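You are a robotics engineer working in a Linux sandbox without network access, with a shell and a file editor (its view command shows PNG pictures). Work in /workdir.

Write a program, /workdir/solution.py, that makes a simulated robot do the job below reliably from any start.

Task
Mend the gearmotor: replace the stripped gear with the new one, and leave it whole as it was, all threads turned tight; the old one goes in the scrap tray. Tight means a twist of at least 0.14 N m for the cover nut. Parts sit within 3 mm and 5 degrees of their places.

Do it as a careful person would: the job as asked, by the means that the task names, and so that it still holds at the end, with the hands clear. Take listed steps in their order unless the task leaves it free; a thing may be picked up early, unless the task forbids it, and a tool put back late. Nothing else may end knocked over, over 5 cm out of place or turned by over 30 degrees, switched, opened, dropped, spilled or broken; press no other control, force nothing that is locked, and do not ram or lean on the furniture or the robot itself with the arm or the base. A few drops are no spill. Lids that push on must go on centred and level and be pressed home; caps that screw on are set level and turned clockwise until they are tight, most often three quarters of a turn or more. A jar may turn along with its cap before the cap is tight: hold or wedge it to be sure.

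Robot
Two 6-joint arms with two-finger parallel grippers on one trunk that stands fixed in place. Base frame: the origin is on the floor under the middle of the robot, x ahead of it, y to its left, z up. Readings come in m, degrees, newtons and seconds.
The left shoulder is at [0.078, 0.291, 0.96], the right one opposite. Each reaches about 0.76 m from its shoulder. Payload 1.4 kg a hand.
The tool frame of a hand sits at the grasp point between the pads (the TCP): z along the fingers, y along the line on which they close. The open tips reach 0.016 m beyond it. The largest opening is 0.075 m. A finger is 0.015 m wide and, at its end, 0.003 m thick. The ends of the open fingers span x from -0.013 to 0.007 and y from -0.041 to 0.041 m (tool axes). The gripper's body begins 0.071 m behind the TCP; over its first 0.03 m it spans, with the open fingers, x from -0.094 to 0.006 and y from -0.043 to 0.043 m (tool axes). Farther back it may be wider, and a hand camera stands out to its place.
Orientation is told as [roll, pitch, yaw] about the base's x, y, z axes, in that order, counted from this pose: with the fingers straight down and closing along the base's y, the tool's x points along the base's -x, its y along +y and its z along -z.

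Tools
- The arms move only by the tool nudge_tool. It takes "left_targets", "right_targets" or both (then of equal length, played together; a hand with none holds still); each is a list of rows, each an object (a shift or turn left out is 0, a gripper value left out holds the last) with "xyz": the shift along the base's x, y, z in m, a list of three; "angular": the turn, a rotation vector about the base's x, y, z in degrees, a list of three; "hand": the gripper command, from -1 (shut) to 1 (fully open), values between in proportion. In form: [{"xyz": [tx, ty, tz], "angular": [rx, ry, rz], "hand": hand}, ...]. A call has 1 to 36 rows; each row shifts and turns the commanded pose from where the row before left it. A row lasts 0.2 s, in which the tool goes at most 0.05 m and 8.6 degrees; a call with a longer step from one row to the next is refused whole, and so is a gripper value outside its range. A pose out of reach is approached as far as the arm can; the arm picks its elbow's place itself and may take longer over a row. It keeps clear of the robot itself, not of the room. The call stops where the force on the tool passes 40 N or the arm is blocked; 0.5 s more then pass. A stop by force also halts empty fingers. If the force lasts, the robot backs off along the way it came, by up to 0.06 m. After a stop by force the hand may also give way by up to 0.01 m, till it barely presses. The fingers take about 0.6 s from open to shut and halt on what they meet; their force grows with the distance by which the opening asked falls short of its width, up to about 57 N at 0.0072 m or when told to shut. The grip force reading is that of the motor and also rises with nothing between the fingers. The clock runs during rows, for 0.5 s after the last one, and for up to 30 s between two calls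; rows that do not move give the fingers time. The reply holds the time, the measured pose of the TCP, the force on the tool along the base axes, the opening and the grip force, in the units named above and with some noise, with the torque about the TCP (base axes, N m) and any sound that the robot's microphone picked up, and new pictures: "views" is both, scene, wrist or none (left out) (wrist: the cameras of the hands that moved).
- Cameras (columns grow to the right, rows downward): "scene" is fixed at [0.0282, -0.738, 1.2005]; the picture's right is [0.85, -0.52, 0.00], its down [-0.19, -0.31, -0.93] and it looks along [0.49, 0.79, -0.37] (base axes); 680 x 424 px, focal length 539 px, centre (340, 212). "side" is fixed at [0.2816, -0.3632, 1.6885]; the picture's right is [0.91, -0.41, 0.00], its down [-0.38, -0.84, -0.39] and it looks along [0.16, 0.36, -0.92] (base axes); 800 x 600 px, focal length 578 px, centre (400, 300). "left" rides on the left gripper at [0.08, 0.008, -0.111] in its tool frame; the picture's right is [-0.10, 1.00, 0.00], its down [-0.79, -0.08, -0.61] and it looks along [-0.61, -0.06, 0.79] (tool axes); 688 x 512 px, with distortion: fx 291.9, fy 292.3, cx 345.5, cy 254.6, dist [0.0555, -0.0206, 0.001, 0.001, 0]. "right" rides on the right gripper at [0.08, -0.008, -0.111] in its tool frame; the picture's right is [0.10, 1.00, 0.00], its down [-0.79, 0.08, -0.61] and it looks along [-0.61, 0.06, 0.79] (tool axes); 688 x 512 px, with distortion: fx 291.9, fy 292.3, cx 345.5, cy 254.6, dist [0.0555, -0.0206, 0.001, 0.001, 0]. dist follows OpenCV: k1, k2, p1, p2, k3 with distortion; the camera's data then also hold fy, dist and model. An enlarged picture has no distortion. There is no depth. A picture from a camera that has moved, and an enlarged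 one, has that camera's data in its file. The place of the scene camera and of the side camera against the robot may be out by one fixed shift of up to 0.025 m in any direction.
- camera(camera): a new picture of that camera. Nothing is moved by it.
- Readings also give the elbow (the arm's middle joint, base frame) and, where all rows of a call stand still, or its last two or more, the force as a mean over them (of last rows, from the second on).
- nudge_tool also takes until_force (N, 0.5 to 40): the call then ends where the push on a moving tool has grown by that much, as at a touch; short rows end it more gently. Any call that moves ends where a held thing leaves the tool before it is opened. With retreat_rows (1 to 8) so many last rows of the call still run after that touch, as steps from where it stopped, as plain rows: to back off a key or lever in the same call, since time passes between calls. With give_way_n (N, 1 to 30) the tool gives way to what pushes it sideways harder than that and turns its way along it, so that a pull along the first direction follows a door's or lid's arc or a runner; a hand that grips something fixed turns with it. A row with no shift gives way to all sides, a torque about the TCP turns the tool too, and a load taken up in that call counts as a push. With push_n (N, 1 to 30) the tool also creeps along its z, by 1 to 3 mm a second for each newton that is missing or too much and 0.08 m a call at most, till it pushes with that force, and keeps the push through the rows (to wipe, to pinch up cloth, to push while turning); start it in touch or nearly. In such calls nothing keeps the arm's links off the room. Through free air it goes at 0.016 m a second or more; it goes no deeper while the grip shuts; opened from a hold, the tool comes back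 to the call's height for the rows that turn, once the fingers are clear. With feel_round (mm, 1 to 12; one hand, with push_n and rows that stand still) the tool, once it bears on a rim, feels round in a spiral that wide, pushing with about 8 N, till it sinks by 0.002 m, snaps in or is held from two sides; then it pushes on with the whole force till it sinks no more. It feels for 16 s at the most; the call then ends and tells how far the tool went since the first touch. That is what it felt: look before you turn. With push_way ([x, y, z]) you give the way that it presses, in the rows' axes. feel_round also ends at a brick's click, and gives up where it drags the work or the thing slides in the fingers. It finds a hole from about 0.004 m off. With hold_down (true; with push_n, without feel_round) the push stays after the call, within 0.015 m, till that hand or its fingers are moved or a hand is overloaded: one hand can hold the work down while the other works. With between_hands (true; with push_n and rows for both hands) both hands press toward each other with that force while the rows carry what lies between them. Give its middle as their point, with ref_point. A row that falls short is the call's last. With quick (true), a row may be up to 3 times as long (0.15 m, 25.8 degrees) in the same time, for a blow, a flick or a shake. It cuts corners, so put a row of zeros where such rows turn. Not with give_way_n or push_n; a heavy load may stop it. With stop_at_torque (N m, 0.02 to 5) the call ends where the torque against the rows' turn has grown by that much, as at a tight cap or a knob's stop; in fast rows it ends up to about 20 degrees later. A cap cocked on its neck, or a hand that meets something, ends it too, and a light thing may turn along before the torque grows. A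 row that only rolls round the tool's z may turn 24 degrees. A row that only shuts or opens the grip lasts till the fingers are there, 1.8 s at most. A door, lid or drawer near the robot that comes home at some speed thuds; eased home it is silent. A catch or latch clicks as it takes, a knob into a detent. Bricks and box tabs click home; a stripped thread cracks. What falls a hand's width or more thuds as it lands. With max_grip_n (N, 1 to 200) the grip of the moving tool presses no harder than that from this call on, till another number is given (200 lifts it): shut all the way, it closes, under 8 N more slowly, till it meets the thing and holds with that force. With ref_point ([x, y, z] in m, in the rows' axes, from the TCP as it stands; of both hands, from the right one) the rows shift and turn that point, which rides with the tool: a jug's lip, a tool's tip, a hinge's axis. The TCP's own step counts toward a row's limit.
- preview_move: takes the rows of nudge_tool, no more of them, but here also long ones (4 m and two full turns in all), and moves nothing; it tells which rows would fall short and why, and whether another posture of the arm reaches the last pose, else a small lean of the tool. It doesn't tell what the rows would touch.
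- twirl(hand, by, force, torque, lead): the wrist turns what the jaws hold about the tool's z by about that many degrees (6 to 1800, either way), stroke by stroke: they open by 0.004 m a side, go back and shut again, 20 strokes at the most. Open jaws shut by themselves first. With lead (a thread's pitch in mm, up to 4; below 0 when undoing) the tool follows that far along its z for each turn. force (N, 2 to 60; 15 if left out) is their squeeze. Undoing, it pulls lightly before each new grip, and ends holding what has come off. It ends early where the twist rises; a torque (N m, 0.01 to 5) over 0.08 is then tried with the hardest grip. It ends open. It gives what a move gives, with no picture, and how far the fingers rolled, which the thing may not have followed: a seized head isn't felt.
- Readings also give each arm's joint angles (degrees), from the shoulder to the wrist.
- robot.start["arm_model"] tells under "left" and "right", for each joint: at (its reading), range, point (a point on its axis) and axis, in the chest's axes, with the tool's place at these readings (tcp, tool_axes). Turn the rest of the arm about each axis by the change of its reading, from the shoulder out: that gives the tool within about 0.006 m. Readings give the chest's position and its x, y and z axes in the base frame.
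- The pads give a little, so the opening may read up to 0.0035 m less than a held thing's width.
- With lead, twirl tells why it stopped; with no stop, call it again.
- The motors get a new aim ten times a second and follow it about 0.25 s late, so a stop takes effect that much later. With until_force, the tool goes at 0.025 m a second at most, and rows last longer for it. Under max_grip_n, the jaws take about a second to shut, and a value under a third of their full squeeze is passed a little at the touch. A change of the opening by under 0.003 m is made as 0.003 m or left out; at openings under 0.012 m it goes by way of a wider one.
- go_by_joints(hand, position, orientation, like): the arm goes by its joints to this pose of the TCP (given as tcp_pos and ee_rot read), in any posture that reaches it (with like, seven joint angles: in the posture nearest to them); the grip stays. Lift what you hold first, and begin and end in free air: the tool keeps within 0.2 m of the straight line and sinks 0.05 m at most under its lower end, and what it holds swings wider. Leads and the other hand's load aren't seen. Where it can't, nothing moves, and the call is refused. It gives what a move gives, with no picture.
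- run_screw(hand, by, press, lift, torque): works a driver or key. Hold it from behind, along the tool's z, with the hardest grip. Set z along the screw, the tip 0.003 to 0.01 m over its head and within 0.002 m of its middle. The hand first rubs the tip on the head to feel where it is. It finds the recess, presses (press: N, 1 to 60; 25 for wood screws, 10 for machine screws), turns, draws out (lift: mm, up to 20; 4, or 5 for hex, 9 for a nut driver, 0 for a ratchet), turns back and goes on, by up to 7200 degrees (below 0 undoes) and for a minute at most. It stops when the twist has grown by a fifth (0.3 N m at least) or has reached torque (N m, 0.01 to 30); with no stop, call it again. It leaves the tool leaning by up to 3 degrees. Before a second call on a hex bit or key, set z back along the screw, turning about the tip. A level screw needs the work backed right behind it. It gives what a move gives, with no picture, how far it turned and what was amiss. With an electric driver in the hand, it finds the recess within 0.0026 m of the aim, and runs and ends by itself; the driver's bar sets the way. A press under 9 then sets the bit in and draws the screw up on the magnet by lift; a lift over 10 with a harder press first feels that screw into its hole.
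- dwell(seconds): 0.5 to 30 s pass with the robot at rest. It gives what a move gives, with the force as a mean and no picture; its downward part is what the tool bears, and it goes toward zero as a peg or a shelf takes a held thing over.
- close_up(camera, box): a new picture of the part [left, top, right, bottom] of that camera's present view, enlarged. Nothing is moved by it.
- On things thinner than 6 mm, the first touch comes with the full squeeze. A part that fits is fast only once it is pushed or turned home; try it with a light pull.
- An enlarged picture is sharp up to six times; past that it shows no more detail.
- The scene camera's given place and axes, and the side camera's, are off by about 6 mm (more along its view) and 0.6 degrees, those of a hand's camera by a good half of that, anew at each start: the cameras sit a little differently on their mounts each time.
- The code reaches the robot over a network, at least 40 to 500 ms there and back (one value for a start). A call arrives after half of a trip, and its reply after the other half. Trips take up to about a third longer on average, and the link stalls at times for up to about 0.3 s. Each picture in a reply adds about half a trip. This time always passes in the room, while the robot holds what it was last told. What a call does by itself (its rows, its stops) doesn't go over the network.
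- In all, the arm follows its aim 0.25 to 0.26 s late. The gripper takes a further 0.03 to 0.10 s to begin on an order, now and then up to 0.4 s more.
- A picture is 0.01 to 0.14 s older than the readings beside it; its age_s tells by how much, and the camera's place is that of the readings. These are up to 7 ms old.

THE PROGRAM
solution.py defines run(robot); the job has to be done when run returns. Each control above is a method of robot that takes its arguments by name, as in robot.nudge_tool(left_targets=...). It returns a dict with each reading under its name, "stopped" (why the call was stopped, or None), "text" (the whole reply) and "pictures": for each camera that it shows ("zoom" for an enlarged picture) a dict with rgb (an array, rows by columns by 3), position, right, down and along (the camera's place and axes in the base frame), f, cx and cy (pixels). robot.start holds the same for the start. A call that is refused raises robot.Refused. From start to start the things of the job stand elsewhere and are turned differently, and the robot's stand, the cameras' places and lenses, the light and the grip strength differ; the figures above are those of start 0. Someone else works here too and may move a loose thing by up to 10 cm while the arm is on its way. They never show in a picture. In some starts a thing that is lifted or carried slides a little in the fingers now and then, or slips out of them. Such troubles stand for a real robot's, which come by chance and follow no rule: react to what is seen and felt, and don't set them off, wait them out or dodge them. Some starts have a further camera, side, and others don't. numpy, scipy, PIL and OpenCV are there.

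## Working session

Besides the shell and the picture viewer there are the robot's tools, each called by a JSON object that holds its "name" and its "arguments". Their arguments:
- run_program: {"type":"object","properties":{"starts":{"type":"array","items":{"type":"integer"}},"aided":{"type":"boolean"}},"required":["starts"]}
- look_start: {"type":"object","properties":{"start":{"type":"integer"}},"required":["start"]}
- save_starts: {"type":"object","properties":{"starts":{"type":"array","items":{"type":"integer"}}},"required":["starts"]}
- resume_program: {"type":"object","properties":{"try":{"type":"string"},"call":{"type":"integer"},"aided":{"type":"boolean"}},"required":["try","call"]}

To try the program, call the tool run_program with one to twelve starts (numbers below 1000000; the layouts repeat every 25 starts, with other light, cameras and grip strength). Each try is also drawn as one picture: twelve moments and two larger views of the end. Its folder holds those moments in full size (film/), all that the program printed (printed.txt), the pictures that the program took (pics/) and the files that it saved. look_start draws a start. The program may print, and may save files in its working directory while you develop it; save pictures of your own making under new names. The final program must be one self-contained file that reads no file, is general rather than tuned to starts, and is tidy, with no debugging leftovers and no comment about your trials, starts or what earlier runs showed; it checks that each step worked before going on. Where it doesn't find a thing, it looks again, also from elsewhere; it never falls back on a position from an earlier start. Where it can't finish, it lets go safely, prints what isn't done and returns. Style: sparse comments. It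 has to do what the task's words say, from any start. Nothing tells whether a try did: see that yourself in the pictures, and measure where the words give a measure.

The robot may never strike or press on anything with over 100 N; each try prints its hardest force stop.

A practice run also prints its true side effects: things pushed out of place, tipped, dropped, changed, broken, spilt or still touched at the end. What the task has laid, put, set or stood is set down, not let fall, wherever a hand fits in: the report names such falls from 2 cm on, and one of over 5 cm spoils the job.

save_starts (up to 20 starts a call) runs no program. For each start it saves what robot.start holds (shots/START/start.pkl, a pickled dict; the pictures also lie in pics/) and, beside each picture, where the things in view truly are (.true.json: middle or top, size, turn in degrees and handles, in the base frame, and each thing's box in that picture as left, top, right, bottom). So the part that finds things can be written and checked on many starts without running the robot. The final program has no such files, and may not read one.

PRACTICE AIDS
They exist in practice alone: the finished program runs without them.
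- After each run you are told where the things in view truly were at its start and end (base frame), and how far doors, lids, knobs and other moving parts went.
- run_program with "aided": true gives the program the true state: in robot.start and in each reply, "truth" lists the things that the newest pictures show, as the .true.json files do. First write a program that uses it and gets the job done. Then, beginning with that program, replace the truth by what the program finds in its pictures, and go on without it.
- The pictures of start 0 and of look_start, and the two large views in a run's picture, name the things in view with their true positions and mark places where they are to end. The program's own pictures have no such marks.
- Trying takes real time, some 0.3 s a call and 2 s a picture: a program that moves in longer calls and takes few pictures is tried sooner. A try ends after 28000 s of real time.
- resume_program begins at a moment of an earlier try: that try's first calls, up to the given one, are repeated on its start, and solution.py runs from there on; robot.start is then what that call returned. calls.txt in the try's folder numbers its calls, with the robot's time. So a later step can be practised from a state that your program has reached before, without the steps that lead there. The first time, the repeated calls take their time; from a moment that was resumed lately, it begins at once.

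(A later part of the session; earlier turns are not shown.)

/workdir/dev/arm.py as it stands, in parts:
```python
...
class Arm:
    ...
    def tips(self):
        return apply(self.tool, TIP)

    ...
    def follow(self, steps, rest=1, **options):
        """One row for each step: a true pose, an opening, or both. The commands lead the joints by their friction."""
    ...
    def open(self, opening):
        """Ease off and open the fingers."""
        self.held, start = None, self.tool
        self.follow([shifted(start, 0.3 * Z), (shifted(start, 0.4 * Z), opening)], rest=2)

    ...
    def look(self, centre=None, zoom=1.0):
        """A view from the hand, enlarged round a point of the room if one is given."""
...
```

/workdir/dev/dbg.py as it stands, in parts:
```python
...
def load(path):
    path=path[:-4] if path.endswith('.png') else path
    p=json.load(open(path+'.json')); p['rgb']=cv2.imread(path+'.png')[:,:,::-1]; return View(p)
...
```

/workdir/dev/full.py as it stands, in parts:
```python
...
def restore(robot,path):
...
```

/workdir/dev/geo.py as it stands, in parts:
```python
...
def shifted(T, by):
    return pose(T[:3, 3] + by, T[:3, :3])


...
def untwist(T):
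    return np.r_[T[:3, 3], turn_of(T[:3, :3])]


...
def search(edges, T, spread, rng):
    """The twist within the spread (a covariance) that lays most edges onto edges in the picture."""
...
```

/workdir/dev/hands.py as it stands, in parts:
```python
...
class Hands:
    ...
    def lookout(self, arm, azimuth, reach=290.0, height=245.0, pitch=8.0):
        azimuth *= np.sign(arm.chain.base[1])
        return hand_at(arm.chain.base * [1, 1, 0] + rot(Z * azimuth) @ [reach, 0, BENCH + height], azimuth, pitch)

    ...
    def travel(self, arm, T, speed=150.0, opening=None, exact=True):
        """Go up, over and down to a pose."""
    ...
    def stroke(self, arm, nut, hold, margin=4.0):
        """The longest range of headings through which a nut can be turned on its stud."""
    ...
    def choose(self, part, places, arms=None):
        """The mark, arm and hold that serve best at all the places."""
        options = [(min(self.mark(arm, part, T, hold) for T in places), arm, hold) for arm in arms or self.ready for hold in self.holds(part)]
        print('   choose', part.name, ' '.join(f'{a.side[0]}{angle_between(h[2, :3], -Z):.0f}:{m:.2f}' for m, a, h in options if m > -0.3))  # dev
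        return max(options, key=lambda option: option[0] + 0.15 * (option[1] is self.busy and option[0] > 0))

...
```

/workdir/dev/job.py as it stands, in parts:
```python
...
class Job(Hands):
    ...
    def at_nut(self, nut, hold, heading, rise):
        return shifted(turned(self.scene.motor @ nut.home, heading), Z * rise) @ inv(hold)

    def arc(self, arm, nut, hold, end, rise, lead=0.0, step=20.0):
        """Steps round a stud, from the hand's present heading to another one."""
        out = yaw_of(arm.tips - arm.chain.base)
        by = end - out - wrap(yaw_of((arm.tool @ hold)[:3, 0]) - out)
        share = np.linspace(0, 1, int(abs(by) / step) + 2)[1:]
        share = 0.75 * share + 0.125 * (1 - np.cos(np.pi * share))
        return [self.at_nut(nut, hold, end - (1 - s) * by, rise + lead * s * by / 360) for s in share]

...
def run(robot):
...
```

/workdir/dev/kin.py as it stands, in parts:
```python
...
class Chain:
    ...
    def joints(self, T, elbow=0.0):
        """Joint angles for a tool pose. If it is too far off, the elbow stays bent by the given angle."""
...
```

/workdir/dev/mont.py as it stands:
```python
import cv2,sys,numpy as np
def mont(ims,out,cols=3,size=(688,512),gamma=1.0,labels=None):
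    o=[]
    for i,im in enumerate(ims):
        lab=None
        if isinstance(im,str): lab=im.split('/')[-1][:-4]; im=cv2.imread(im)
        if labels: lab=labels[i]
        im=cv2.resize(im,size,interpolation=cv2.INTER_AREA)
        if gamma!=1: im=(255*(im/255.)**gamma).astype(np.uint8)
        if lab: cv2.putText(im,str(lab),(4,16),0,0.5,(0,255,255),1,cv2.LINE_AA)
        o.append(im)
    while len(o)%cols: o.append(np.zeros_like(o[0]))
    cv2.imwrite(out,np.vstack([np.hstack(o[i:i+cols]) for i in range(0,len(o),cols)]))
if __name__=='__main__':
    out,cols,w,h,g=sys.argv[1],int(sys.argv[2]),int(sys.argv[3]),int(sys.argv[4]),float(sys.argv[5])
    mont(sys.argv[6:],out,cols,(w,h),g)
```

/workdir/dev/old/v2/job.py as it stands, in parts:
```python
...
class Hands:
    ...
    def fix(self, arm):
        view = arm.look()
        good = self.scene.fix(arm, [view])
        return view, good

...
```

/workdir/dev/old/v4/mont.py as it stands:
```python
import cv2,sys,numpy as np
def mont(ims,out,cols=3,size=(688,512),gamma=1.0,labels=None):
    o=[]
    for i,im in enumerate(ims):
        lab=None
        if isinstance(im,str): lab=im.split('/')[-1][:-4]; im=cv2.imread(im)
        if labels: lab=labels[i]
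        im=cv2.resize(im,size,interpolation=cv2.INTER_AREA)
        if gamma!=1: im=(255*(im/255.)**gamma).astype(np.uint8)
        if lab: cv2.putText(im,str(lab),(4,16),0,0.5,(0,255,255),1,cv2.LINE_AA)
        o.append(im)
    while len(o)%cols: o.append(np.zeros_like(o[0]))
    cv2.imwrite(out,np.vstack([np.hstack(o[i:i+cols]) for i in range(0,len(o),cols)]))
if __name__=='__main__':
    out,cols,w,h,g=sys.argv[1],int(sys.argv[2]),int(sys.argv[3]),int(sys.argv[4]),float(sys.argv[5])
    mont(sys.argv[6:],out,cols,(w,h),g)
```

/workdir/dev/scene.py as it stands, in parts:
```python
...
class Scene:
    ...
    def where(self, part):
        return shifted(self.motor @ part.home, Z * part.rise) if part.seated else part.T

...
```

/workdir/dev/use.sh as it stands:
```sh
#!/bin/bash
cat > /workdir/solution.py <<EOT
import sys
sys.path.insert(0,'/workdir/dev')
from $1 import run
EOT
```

```bash
cd /workdir/dev; cat > t_age.py <<'E'
from dbg import *
import glob,re
for s,side in((0,'right'),(16,'right'),(14,'left')):
    st=pickle.load(open(f'/workdir/shots/{s}/start.pkl','rb'))
    class R: start=st
    a=Arm(R,side)
    F=sorted(glob.glob(f'/workdir/runs/028_start{s}/pics/*_{side}.json'))[-4:]
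    for f in F:
        p=json.load(open(f)); v=load(f[:-5]); print(s,f[-14:],p.get('age_s'),a.chain.joints(v.T@inv(a.camera)))
    print(open(f'/workdir/runs/028_start{s}/calls.txt').read().split('\n')[36:52])
for run in('027_start0','027_start23'):
    s=int(run[9:]); st=pickle.load(open(f'/workdir/shots/{s}/start.pkl','rb'))
    class R: start=st
    A={k:Arm(R,k) for k in('left','right')}
    D=pickle.load(open(f'/workdir/runs/{run}/log.pkl','rb'))
    d=np.array([[A[x['side']].chain.joints(v.T@inv(A[x['side']].camera))-v.q for v in x['views']] for x in D['shots']])
    print(run,'rms whole',d[:,0].std(0),'zoom',d[:,1].std(0),'max',np.abs(d[:,0]).max(0),'between',np.abs(d[:,1]-d[:,0]).max(0))
    for i in np.argsort(-np.abs(d[:,0]).max(1))[:6]: print('   ',i,D['shots'][i]['tag'],d[i,0],d[i,1],D['shots'][i]['views'][0].q.round())
E
python t_age.py; cat ../runs/028_start0/pics/0[45]*_right.json | tail -30
```

```text
0 040_right.json 0.049 [-25.3   -2.89 101.66  73.14  89.9    0.24]
0 051_right.json 0.042 [33.76 37.46 80.23 27.4  88.83  2.35]
0 054_right.json 0.049 [ 27.55  56.46  43.51  68.04 119.3  -74.75]
0 056_right.json 0.031 [39.18 57.71 38.08 70.53 60.25 78.34]
['37 56.7 s nudge_tool', '38 57.0 s camera', '39 69.2 s nudge_tool', '40 73.7 s nudge_tool', '41 74.0 s camera', '42 76.2 s nudge_tool', '43 76.5 s camera', '44 79.5 s nudge_tool', '45 79.9 s camera', '46 82.4 s nudge_tool', '47 84.3 s nudge_tool', '48 86.8 s nudge_tool', '49 90.2 s nudge_tool', '50 92.7 s nudge_tool', '51 96.2 s nudge_tool', '52 98.6 s nudge_tool']
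16 055_right.json 0.051 [ -0.    44.69  51.3   72.3   90.48 -36.45]
16 058_right.json 0.044 [15.73 44.73 64.06 48.08 90.46 -0.06]
16 060_right.json 0.032 [ 13.02  56.48  40.66  75.27 111.14 -81.78]
16 062_right.json 0.047 [17.96 59.18 36.35 78.71 71.56 82.24]
['37 35.3 s nudge_tool', '38 35.4 s camera', '39 37.2 s nudge_tool', '40 37.2 s camera', '41 39.3 s nudge_tool', '42 39.4 s camera', '43 43.6 s nudge_tool', '44 46.8 s nudge_tool', '45 46.8 s camera', '46 51.2 s nudge_tool', '47 51.2 s camera', '48 57.9 s nudge_tool', '49 58.0 s camera', '50 59.9 s nudge_tool', '51 60.0 s camera', '52 62.9 s nudge_tool']
14 /045_left.json 0.033 [-22.69  41.69  60.4   57.09  91.21  70.96]
14 /048_left.json 0.034 [-25.21  36.81  81.82  35.29  90.27  -2.62]
14 /050_left.json 0.033 [-31.03  55.95  43.63  76.54 120.38 -78.83]
14 /053_left.json 0.042 [-19.16  56.39  42.91  77.34  61.01  73.61]
['37 49.1 s nudge_tool', '38 49.4 s camera', '39 61.3 s nudge_tool', '40 61.6 s camera', '41 63.6 s nudge_tool', '42 63.9 s camera', '43 66.8 s nudge_tool', '44 67.1 s camera', '45 69.7 s nudge_tool', '46 71.5 s nudge_tool', '47 73.5 s nudge_tool', '48 75.3 s nudge_tool', '49 77.4 s nudge_tool', '50 80.6 s nudge_tool', '']
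027_start0 rms whole [0.07 0.22 0.45 0.21 0.07 0.07] zoom [0.07 0.22 0.45 0.21 0.07 0.07] max [0.28 0.91 1.94 0.97 0.18 0.24] between [0.17 0.07 0.15 0.09 0.01 0.04]
    1 search new gear [-0.06  0.91 -1.94  0.97 -0.06 -0.17] [-0.06  0.91 -1.94  0.97 -0.06 -0.17] [-37.  50.  44.  57.  92.  66.]
    67 seated cover [-0.12  0.51 -1.03  0.5  -0.11 -0.17] [-0.12  0.51 -1.02  0.5  -0.11 -0.17] [-24.  46.  61.  60.  71.  62.]
    10 over blue gear [-0.09 -0.53  1.   -0.39  0.03 -0.05] [-0.09 -0.54  1.01 -0.4   0.03 -0.05] [-21.  53.  57.  67.  90. -98.]
    4 over cover [ 0.01  0.53 -0.99  0.44 -0.18 -0.12] [ 0.01  0.53 -0.97  0.42 -0.18 -0.12] [-24.  48.  59.  61.  71.  62.]
    54 held blue gear [-0.12 -0.51  0.94 -0.36  0.01 -0.12] [-0.12 -0.51  0.94 -0.36  0.01 -0.12] [-21.  54.  54.  69.  90. -99.]
    46 seated black gear [-0.15 -0.46  0.91 -0.35  0.04 -0.2 ] [-0.15 -0.44  0.86 -0.33  0.04 -0.2 ] [-18.  50.  63.  64.  89. -95.]
027_start23 rms whole [0.06 0.17 0.31 0.23 0.06 0.07] zoom [0.05 0.17 0.32 0.23 0.06 0.07] max [0.19 0.56 1.13 0.74 0.16 0.23] between [0.14 0.16 0.25 0.13 0.04 0.05]
    50 held cover [-0.18 -0.47  1.13 -0.74  0.09  0.13] [-0.03 -0.63  1.38 -0.87  0.05  0.18] [ 28.  63.  34.  66. 126. -53.]
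    48 held cover [-0.02 -0.53  1.   -0.66  0.04  0.13] [-0.02 -0.52  0.99 -0.64  0.04  0.13] [ 29.  56.  47.  57. 123. -53.]
    67 held second nut [ 0.02 -0.48  0.87 -0.55  0.04  0.14] [ 0.02 -0.49  0.9  -0.58  0.04  0.14] [ 25.  58.  39.  77. 107. -72.]
    47 held cover [ 0.   -0.56  0.85 -0.46  0.05  0.12] [ 0.   -0.56  0.86 -0.48  0.05  0.12] [ 29.  55.  48.  56. 123. -53.]
    4 over cover [-0.05 -0.43  0.79 -0.51  0.02  0.12] [-0.05 -0.42  0.79 -0.51  0.02  0.12] [ 29.  54.  53.  51. 123. -53.]
    49 held cover [-0.07 -0.42  0.77 -0.47  0.13  0.08] [-0.07 -0.42  0.77 -0.47  0.13  0.08] [ 29.  61.  36.  65. 125. -53.]
{"position": [0.1958, -0.3724, 1.1003], "right": [0.3427, 0.9393, -0.0146], "down": [0.6597, -0.2296, 0.7157], "along": [0.6688, -0.2548, -0.6983], "f": 291.9, "cx": 345.5, "cy": 254.6, "fy": 292.3, "dist": [0.0555, -0.0206, 0.001, 0.001, 0], "model": "radial", "age_s": 0.049}{"position": [0.393, -0.0821, 0.9321], "right": [-0.5832, 0.8108, -0.0486], "down": [0.2172, 0.2134, 0.9525], "along": [0.7827, 0.545, -0.3005], "f": 291.9, "cx": 345.5, "cy": 254.6, "fy": 292.3, "dist": [0.0555, -0.0206, 0.001, 0.001, 0], "model": "radial", "age_s": 0.042}{"position": [0.5443, -0.136, 0.9398], "right": [-0.9379, -0.3238, -0.1241], "down": [-0.2293, 0.3108, 0.9224], "along": [-0.2602, 0.8936, -0.3658], "f": 291.9, "cx": 345.5, "cy": 254.6, "fy": 292.3, "dist": [0.0555, -0.0206, 0.001, 0.001, 0], "model": "radial", "age_s": 0.049}{"position": [0.4026, 0.0776, 0.9522], "right": [0.5841, 0.8074, 0.0833], "down": [0.2336, -0.2655, 0.9353], "along": [0.7774, -0.5268, -0.3438], "f": 291.9, "cx": 345.5, "cy": 254.6, "fy": 292.3, "dist": [0.0555, -0.0206, 0.001, 0.001, 0], "model": "radial", "age_s": 0.031}
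```

```bash
cd /workdir/dev; cat > exp19.py <<'E'
import full
from full import *
import io,contextlib,re
def run(robot):
    t=robot.start['left_tcp_pos']; 
    s=int(re.search(r'start(\d+)',os.getcwd()).group(1))
    h=restore(robot,f'028_start{s}/state0.pkl'); sc=h.scene; h.busy=None; M=inv(sc.motor)
    try:
        for a in h.arms:
            a.command=a.reading.copy(); a.go(shifted(a.tool,Z*max(0,BENCH+220-a.tips[2])),100); h.travel(a,h.lookout(a,*LOOKOUTS[-1]),200,exact=False)
        opts=[(h.choose(n,[sc.where(n)]),n) for n in sc.nuts]
        (m,r,hold),nut=min(opts,key=lambda o:o[0][0])
        low,high=h.stroke(r,nut,hold); mid=(low+high)/2
        h.travel(r,h.at_nut(nut,hold,mid,25),exact=False); sc.fix(r,[r.look()])
        rep=robot.camera(camera=r.side); print([k for k in rep])
        def see(tag):
            keep=r.error.copy(),r.doubt.copy(),r.fixed_at; t0=r.tool; J=np.array(r.reply[r.side+'_joint angles'] if r.side+'_joint angles' in r.reply else [0])
            v=r.look(); 
            with contextlib.redirect_stdout(io.StringIO()):
                r.doubt=r.doubt+np.diag(r.DOUBT**2)*np.r_[np.zeros(12),np.ones(6)*40]; ok=sc.fix(r,[v])
            d=r.error[12:]-keep[0][12:]; t1=r.tool
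            r.error,r.doubt,r.fixed_at=keep
            moved=untwist(inv(r.reading@r.mount)@v.T)
            print(f'{r.reply["time"]:6.1f}',tag,ok,'q',r.q.round(1),'lag',(r.chain.joints(r.command)-r.q).round(1),'err',d.round(1),'dtool',(t1-t0)[:3,3].round(1),'moved',moved.round(1),'F',r.force)
        r.mount=Arm(robot,r.side).camera
        for quick in (True,True,False):
          for tag,b in (('high',high),('low ',low),('mid ',mid),('low ',low),('high',high),('mid ',mid)):
            r.follow(h.arc(r,nut,hold,b,25),quick=quick); see(tag+str(int(quick)))
            if tag!='mid ': r.follow([],rest=3); see('  rest')
    except Exception: traceback.print_exc(file=__import__('sys').stdout)
    print('\n'*3+'.'*1500)
E
bash use.sh exp19
```

```text
(no output)
```

{"name": "run_program", "arguments": {"starts": [0,16,14,6]}}

```text
start 0: the program ran to its end; ended at 100 s after 67 calls; force stops 0; side effects: none; picture: runs/029_start0/film.png
truly, at the start (base frame, m): new gear middle [0.375, -0.094, 0.747], turned 123.0 degrees; black gear middle [0.51, 0.111, 0.807], turned -90.0 degrees; blue gear middle [0.51, 0.085, 0.814], turned -90.0 degrees; gold gear middle [0.51, 0.058, 0.821], turned -90.0 degrees; output gear middle [0.51, 0.029, 0.839], turned -90.0 degrees; gear cover plate middle [0.51, 0.08, 0.841], turned -90.0 degrees; cover nut middle [0.51, 0.178, 0.845], turned -90.0 degrees; cover nut middle [0.51, -0.018, 0.845], turned -90.0 degrees; stripped gear middle [0.51, 0.137, 0.8], turned -90.0 degrees; scrap tray top [0.51, -0.3, 0.744], turned -90.0 degrees; scrap tray middle [0.51, -0.3, 0.757], turned -90.0 degrees
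truly, at the end (base frame, m): new gear middle [0.375, -0.094, 0.747], turned 123.0 degrees; black gear middle [0.51, 0.111, 0.807], turned -90.0 degrees; blue gear middle [0.51, 0.085, 0.814], turned -90.0 degrees; gold gear middle [0.51, 0.058, 0.821], turned -90.0 degrees; output gear middle [0.51, 0.029, 0.839], turned -90.0 degrees; gear cover plate middle [0.51, 0.08, 0.841], turned -90.0 degrees; cover nut middle [0.51, 0.178, 0.845], turned -90.0 degrees; cover nut middle [0.51, -0.018, 0.845], turned -90.0 degrees; stripped gear middle [0.51, 0.137, 0.8], turned -90.0 degrees; scrap tray top [0.51, -0.3, 0.744], turned -90.0 degrees; leaflet middle [0.736, 0.11, 0.873], turned -76.0 degrees; scrap tray middle [0.51, -0.3, 0.757], turned -90.0 degrees
 67.7 60.2 78.4] lag [-0.   1.1 -2.3  1.3 -0.3  0.4] err [-0.   0.2  0.  -0.5  0.1 -0.1] dtool [ 1.4  1.3 -2.5] moved [ 0.3 -0.5  0.2 -0.  -0.  -0.1] F [-1.7 -2.6 -0.3]
  87.4   rest True q [39.6 56.3 44.  67.9 60.2 78.4] lag [-0.   1.  -2.1  1.1 -0.3  0.4] err [-0.   0.2  0.  -0.5  0.1 -0.1] dtool [ 1.4  1.2 -2.6] moved [ 0.3 -0.5  0.3 -0.1 -0.  -0.1] F [-1.2 -1.6 -0.2]
  93.5 high0 True q [ 27.6  55.9  44.6  67.3 119.  -74.6] lag [-0.1  1.  -1.9  1.   0.2 -0.2] err [ 0.1 -0.1 -0.  -0.3  0.  -0.5] dtool [0.8 1.5 1.1] moved [-2.4  1.7 -1.  -0.2 -0.1 -0.5] F [-4.9 -1.2 -1.1]
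  95.6   rest True q [ 27.5  55.9  43.8  67.5 119.1 -74.8] lag [-0.1  0.9 -1.1  0.8  0.2 -0. ] err [ 0.1  0.1  0.1 -0.2 -0.  -0.3] dtool [-0.8  0.6 -1.6] moved [-0.2 -0.8 -0.2 -0.1 -0.   0.1] F [-1.1  0.3 -0.9]
  99.3 mid 0 True q [33.5 36.5 80.8 27.2 89.3  1.7] lag [ 0.2 -0.1 -0.4 -0.1 -0.1  0.4] err [ 0.2 -0.1  0.2  0.  -0.3  0. ] dtool [-1.  -0.  -0.1] moved [ 0.3 -0.5  0.2  0.  -0.  -0.1] F [-0.2 -0.5 -0.5]



............................................................................................................................................................................................................................................................................................................................................................................................................................................................................................................................................................................................................................................................................................................................................................................................................................................................................................................................................................................................................................................................................................................................................................................................................................................................................................................................................................................................................................................................................................................................................................

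start 16: the program ran to its end; ended at 77 s after 67 calls; force stops 0; side effects: none; picture: runs/029_start16/film.png
truly, at the start (base frame, m): new gear middle [0.472, -0.338, 0.751], turned 100.0 degrees; black gear middle [0.51, -0.211, 0.807], turned -135.0 degrees; blue gear middle [0.491, -0.23, 0.814], turned -135.0 degrees; gold gear middle [0.472, -0.249, 0.821], turned -135.0 degrees; output gear middle [0.452, -0.27, 0.839], turned -135.0 degrees; gear cover plate middle [0.488, -0.233, 0.841], turned -135.0 degrees; cover nut middle [0.557, -0.164, 0.845], turned -135.0 degrees; cover nut middle [0.419, -0.303, 0.845], turned -135.0 degrees; stripped gear middle [0.528, -0.193, 0.8], turned -135.0 degrees; scrap tray top [0.219, -0.502, 0.744], turned -135.0 degrees; scrap tray middle [0.219, -0.502, 0.757], turned -135.0 degrees; leaflet middle [0.649, -0.478, 0.873], turned -149.0 degrees
truly, at the end (base frame, m): new gear middle [0.472, -0.338, 0.751], turned 100.0 degrees; black gear middle [0.51, -0.211, 0.807], turned -135.0 degrees; blue gear middle [0.491, -0.23, 0.814], turned -135.0 degrees; gold gear middle [0.472, -0.249, 0.821], turned -135.0 degrees; output gear middle [0.452, -0.27, 0.839], turned -135.0 degrees; gear cover plate middle [0.488, -0.233, 0.841], turned -135.0 degrees; cover nut middle [0.557, -0.164, 0.845], turned -135.0 degrees; cover nut middle [0.419, -0.303, 0.845], turned -135.0 degrees; stripped gear middle [0.528, -0.193, 0.8], turned -135.0 degrees; scrap tray top [0.219, -0.502, 0.744], turned -135.0 degrees; leaflet middle [0.649, -0.478, 0.873], turned -149.0 degrees
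.5 72.1 81.3] lag [ 0.4  0.7 -1.3  0.8 -0.4  0.7] err [-0.   0.   0.1  0.2  0.3  0. ] dtool [-1.9  0.7 -0.7] moved [ 0.2 -0.4 -0.6 -0.   0.   0. ] F [-2.2 -1.1 -1.1]
  66.6   rest True q [17.7 58.  38.4 77.2 72.1 81.3] lag [ 0.4  0.8 -1.6  1.1 -0.4  0.7] err [-0.   0.   0.1  0.2  0.3  0.1] dtool [-2.   0.7 -0.7] moved [ 0.3 -0.5 -0.6 -0.  -0.1 -0. ] F [-3.3 -0.1 -1.3]
  72.2 high0 True q [ 13.2  56.6  41.1  74.9 110.7 -82. ] lag [-0.   0.7 -1.4  1.1  0.4 -0.1] err [-0.  -0.3  0.   0.4 -0.3 -0.6] dtool [-1.1 -1.2  2.9] moved [-0.5  0.2 -0.2 -0.  -0.1 -0. ] F [-2.8 -0.3 -0.4]
  73.6   rest True q [ 13.2  56.7  41.   75.  110.6 -82. ] lag [-0.1  0.7 -1.3  1.   0.5 -0.1] err [ 0.  -0.3  0.   0.4 -0.2 -0.6] dtool [-1.1 -1.1  2.6] moved [-0.5  0.  -0.2 -0.1 -0.1 -0. ] F [-1.8 -0.5 -0.6]
  76.9 mid 0 True q [15.6 44.5 63.9 47.9 90.9 -0.4] lag [ 0.2 -0.7  0.5 -0.3 -0.2  0.4] err [ 0.1  0.1  0.1 -0.2 -0.2  0.1] dtool [ 0.1  0.4 -1.3] moved [ 0.4 -0.  -0.1 -0.1 -0.1  0. ] F [ 2.1  0.1 -0.4]



.........................................................................................................................................................................................................................................................................................................................................................................................................................................................................................................................................................................................................................................................................................................................................................................................................................................................................................................................................................................................................................................................................................................................................................................................................................................................................................................................................................................................................................................................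...................................................................................................

start 14: the program ran to its end; ended at 94 s after 67 calls; force stops 0; side effects: none; picture: runs/029_start14/film.png
truly, at the start (base frame, m): new gear middle [0.402, 0.024, 0.747], turned 26.0 degrees; black gear middle [0.51, 0.211, 0.807], turned -90.0 degrees; blue gear middle [0.51, 0.185, 0.814], turned -90.0 degrees; gold gear middle [0.51, 0.158, 0.821], turned -90.0 degrees; output gear middle [0.51, 0.129, 0.839], turned -90.0 degrees; gear cover plate middle [0.51, 0.18, 0.841], turned -90.0 degrees; cover nut middle [0.51, 0.278, 0.845], turned -90.0 degrees; cover nut middle [0.51, 0.082, 0.845], turned -90.0 degrees; stripped gear middle [0.51, 0.237, 0.8], turned -90.0 degrees; scrap tray top [0.51, -0.2, 0.744], turned -90.0 degrees; scrap tray middle [0.51, -0.2, 0.757], turned -90.0 degrees; leaflet middle [0.712, 0.227, 0.873], turned -90.0 degrees
truly, at the end (base frame, m): new gear middle [0.402, 0.024, 0.747], turned 26.0 degrees; black gear middle [0.51, 0.211, 0.807], turned -90.0 degrees; blue gear middle [0.51, 0.185, 0.814], turned -90.0 degrees; gold gear middle [0.51, 0.158, 0.821], turned -90.0 degrees; output gear middle [0.51, 0.129, 0.839], turned -100.0 degrees; gear cover plate middle [0.51, 0.18, 0.841], turned -90.0 degrees; cover nut middle [0.51, 0.278, 0.845], turned -90.0 degrees; cover nut middle [0.51, 0.082, 0.845], turned -90.0 degrees; stripped gear middle [0.51, 0.237, 0.8], turned -90.0 degrees; scrap tray top [0.51, -0.2, 0.744], turned -90.0 degrees; leaflet middle [0.712, 0.227, 0.873], turned -90.0 degrees; scrap tray middle [0.51, -0.2, 0.757], turned -90.0 degrees
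  74. ] lag [ 0.2 -0.1  0.7 -0.  -0.3  0.2] err [0.  0.  0.1 0.2 0.3 0.3] dtool [-1.   1.6 -1. ] moved [-2.  -0.7 -0.1 -0.1 -0.2 -0.3] F [ 4.9 -1.8 -0.3]
  82.0   rest True q [-19.4  57.6  41.7  77.8  61.4  74.1] lag [ 0.1 -0.1  0.6 -0.  -0.3  0.1] err [ 0.  -0.1  0.   0.2  0.2  0.3] dtool [-0.7  1.  -0. ] moved [-1.8  0.5  0.4 -0.  -0.1 -0.1] F [ 2.  -0.9  0.4]
  87.9 high0 True q [-31.1  56.5  43.2  77.  120.2 -79. ] lag [-0.2  0.3  0.2  0.1  0.2 -0.3] err [-0.  -0.   0.1  0.  -0.1  0.2] dtool [-1.2 -0.2 -0.5] moved [ 0.8 -0.7  0.9 -0.   0.2  0.3] F [ 2.8 -0.3  1. ]
  89.8   rest True q [-31.1  56.6  43.4  77.1 120.2 -79.2] lag [-0.2  0.2  0.1 -0.   0.3 -0.2] err [-0.  -0.1 -0.  -0.1 -0.1  0.2] dtool [-0.1 -0.9  1.1] moved [ 0.3  0.6  0.6 -0.1 -0.   0. ] F [ 0.2  0.1 -0.1]
  93.4 mid 0 True q [-25.2  36.9  81.   36.   91.   -2.8] lag [ 0.1 -0.7  0.7 -0.6 -0.5  0.4] err [-0.1 -0.3  0.7 -0.7 -0.1  0.1] dtool [-0.9 -0.9 -0.2] moved [-0.4  0.1 -0.3 -0.1 -0.1 -0. ] F [ 1.2 -1.5  0.5]



.........................................................................................................................................................................................................................................................................................................................................................................................................................................................................................................................................................................................................................................................................................................................................................................................................................................................................................................................................................................................................................................................................................................................................................................................................................................................................................................................................................................................................................................................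...................................................................................................

start 6: the program ran to its end; ended at 115 s after 67 calls; force stops 0; side effects: none; picture: runs/029_start6/film.png
truly, at the start (base frame, m): new gear middle [0.582, 0.218, 0.747], turned -110.0 degrees; black gear middle [0.51, 0.261, 0.807], turned -90.0 degrees; blue gear middle [0.51, 0.235, 0.814], turned -90.0 degrees; gold gear middle [0.51, 0.208, 0.821], turned -90.0 degrees; output gear middle [0.51, 0.179, 0.839], turned -90.0 degrees; gear cover plate middle [0.51, 0.23, 0.841], turned -90.0 degrees; cover nut middle [0.51, 0.328, 0.845], turned -90.0 degrees; cover nut middle [0.51, 0.132, 0.845], turned -90.0 degrees; stripped gear middle [0.51, 0.287, 0.8], turned -90.0 degrees; scrap tray top [0.51, -0.15, 0.744], turned -90.0 degrees; scrap tray middle [0.51, -0.15, 0.757], turned -90.0 degrees
truly, at the end (base frame, m): new gear middle [0.582, 0.218, 0.747], turned -110.0 degrees; black gear middle [0.51, 0.261, 0.807], turned -90.0 degrees; blue gear middle [0.51, 0.235, 0.814], turned -90.0 degrees; gold gear middle [0.51, 0.208, 0.821], turned -90.0 degrees; output gear middle [0.51, 0.179, 0.839], turned -90.0 degrees; gear cover plate middle [0.51, 0.23, 0.841], turned -90.0 degrees; cover nut middle [0.51, 0.328, 0.845], turned -90.0 degrees; cover nut middle [0.51, 0.132, 0.845], turned -90.0 degrees; stripped gear middle [0.51, 0.287, 0.8], turned -90.0 degrees; scrap tray top [0.51, -0.15, 0.744], turned -90.0 degrees; leaflet middle [0.749, 0.213, 0.873], turned -86.0 degrees; scrap tray middle [0.51, -0.15, 0.757], turned -90.0 degrees
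[ 0.1  0.2  0.   0.1 -0.1  0.5] err [ 0.1 -0.1 -0.1 -0.1  0.2  0. ] dtool [1.4 1.1 1.5] moved [-1.2  0.5  0.5 -0.2 -0.1 -0.1] F [ 2.7 -1.1 -0.2]
  99.4   rest True q [-22.2  53.5  47.5  81.5  81.7  98.6] lag [ 0.1  0.3 -0.2  0.3 -0.1  0.5] err [ 0.1 -0.1 -0.1 -0.1  0.2  0.1] dtool [1.5 1.  1.6] moved [-1.   0.5  0.3 -0.2 -0.1 -0.1] F [ 0.3 -0.9  1.1]
 107.3 high0 True q [ -19.8   52.9   48.5   82.1  100.8 -109. ] lag [-0.1  0.3 -0.1  0.1 -0.  -0.3] err [-0.2 -0.1 -0.2 -0.3  0.  -0. ] dtool [ 1.3 -2.8  1.6] moved [ 0.3  0.4  0.4 -0.1  0.   0. ] F [-0.1  0.7 -0.6]
 109.5   rest True q [ -19.8   52.9   48.5   82.1  100.8 -109.1] lag [-0.1  0.3 -0.1  0.1 -0.  -0.3] err [-0.2 -0.1 -0.2 -0.3  0.  -0. ] dtool [ 1.4 -2.7  1.6] moved [ 0.3  0.5  0.5 -0.1  0.   0. ] F [-0.9 -0.5  0. ]
 114.5 mid 0 True q [-20.8  52.1  49.7  68.5  91.6  -5.3] lag [-0.1 -0.2  0.9 -1.1 -0.2  0.6] err [ 0.1  0.1  0.  -0.1  0.   0.1] dtool [ 0.6  0.6 -0.8] moved [-0.  -0.1 -0.1 -0.  -0.1 -0.1] F [-0.4 -0.3  0.2]



.........................................................................................................................................................................................................................................................................................................................................................................................................................................................................................................................................................................................................................................................................................................................................................................................................................................................................................................................................................................................................................................................................................................................................................................................................................................................................................................................................................................................................................................................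...................................................................................................
```

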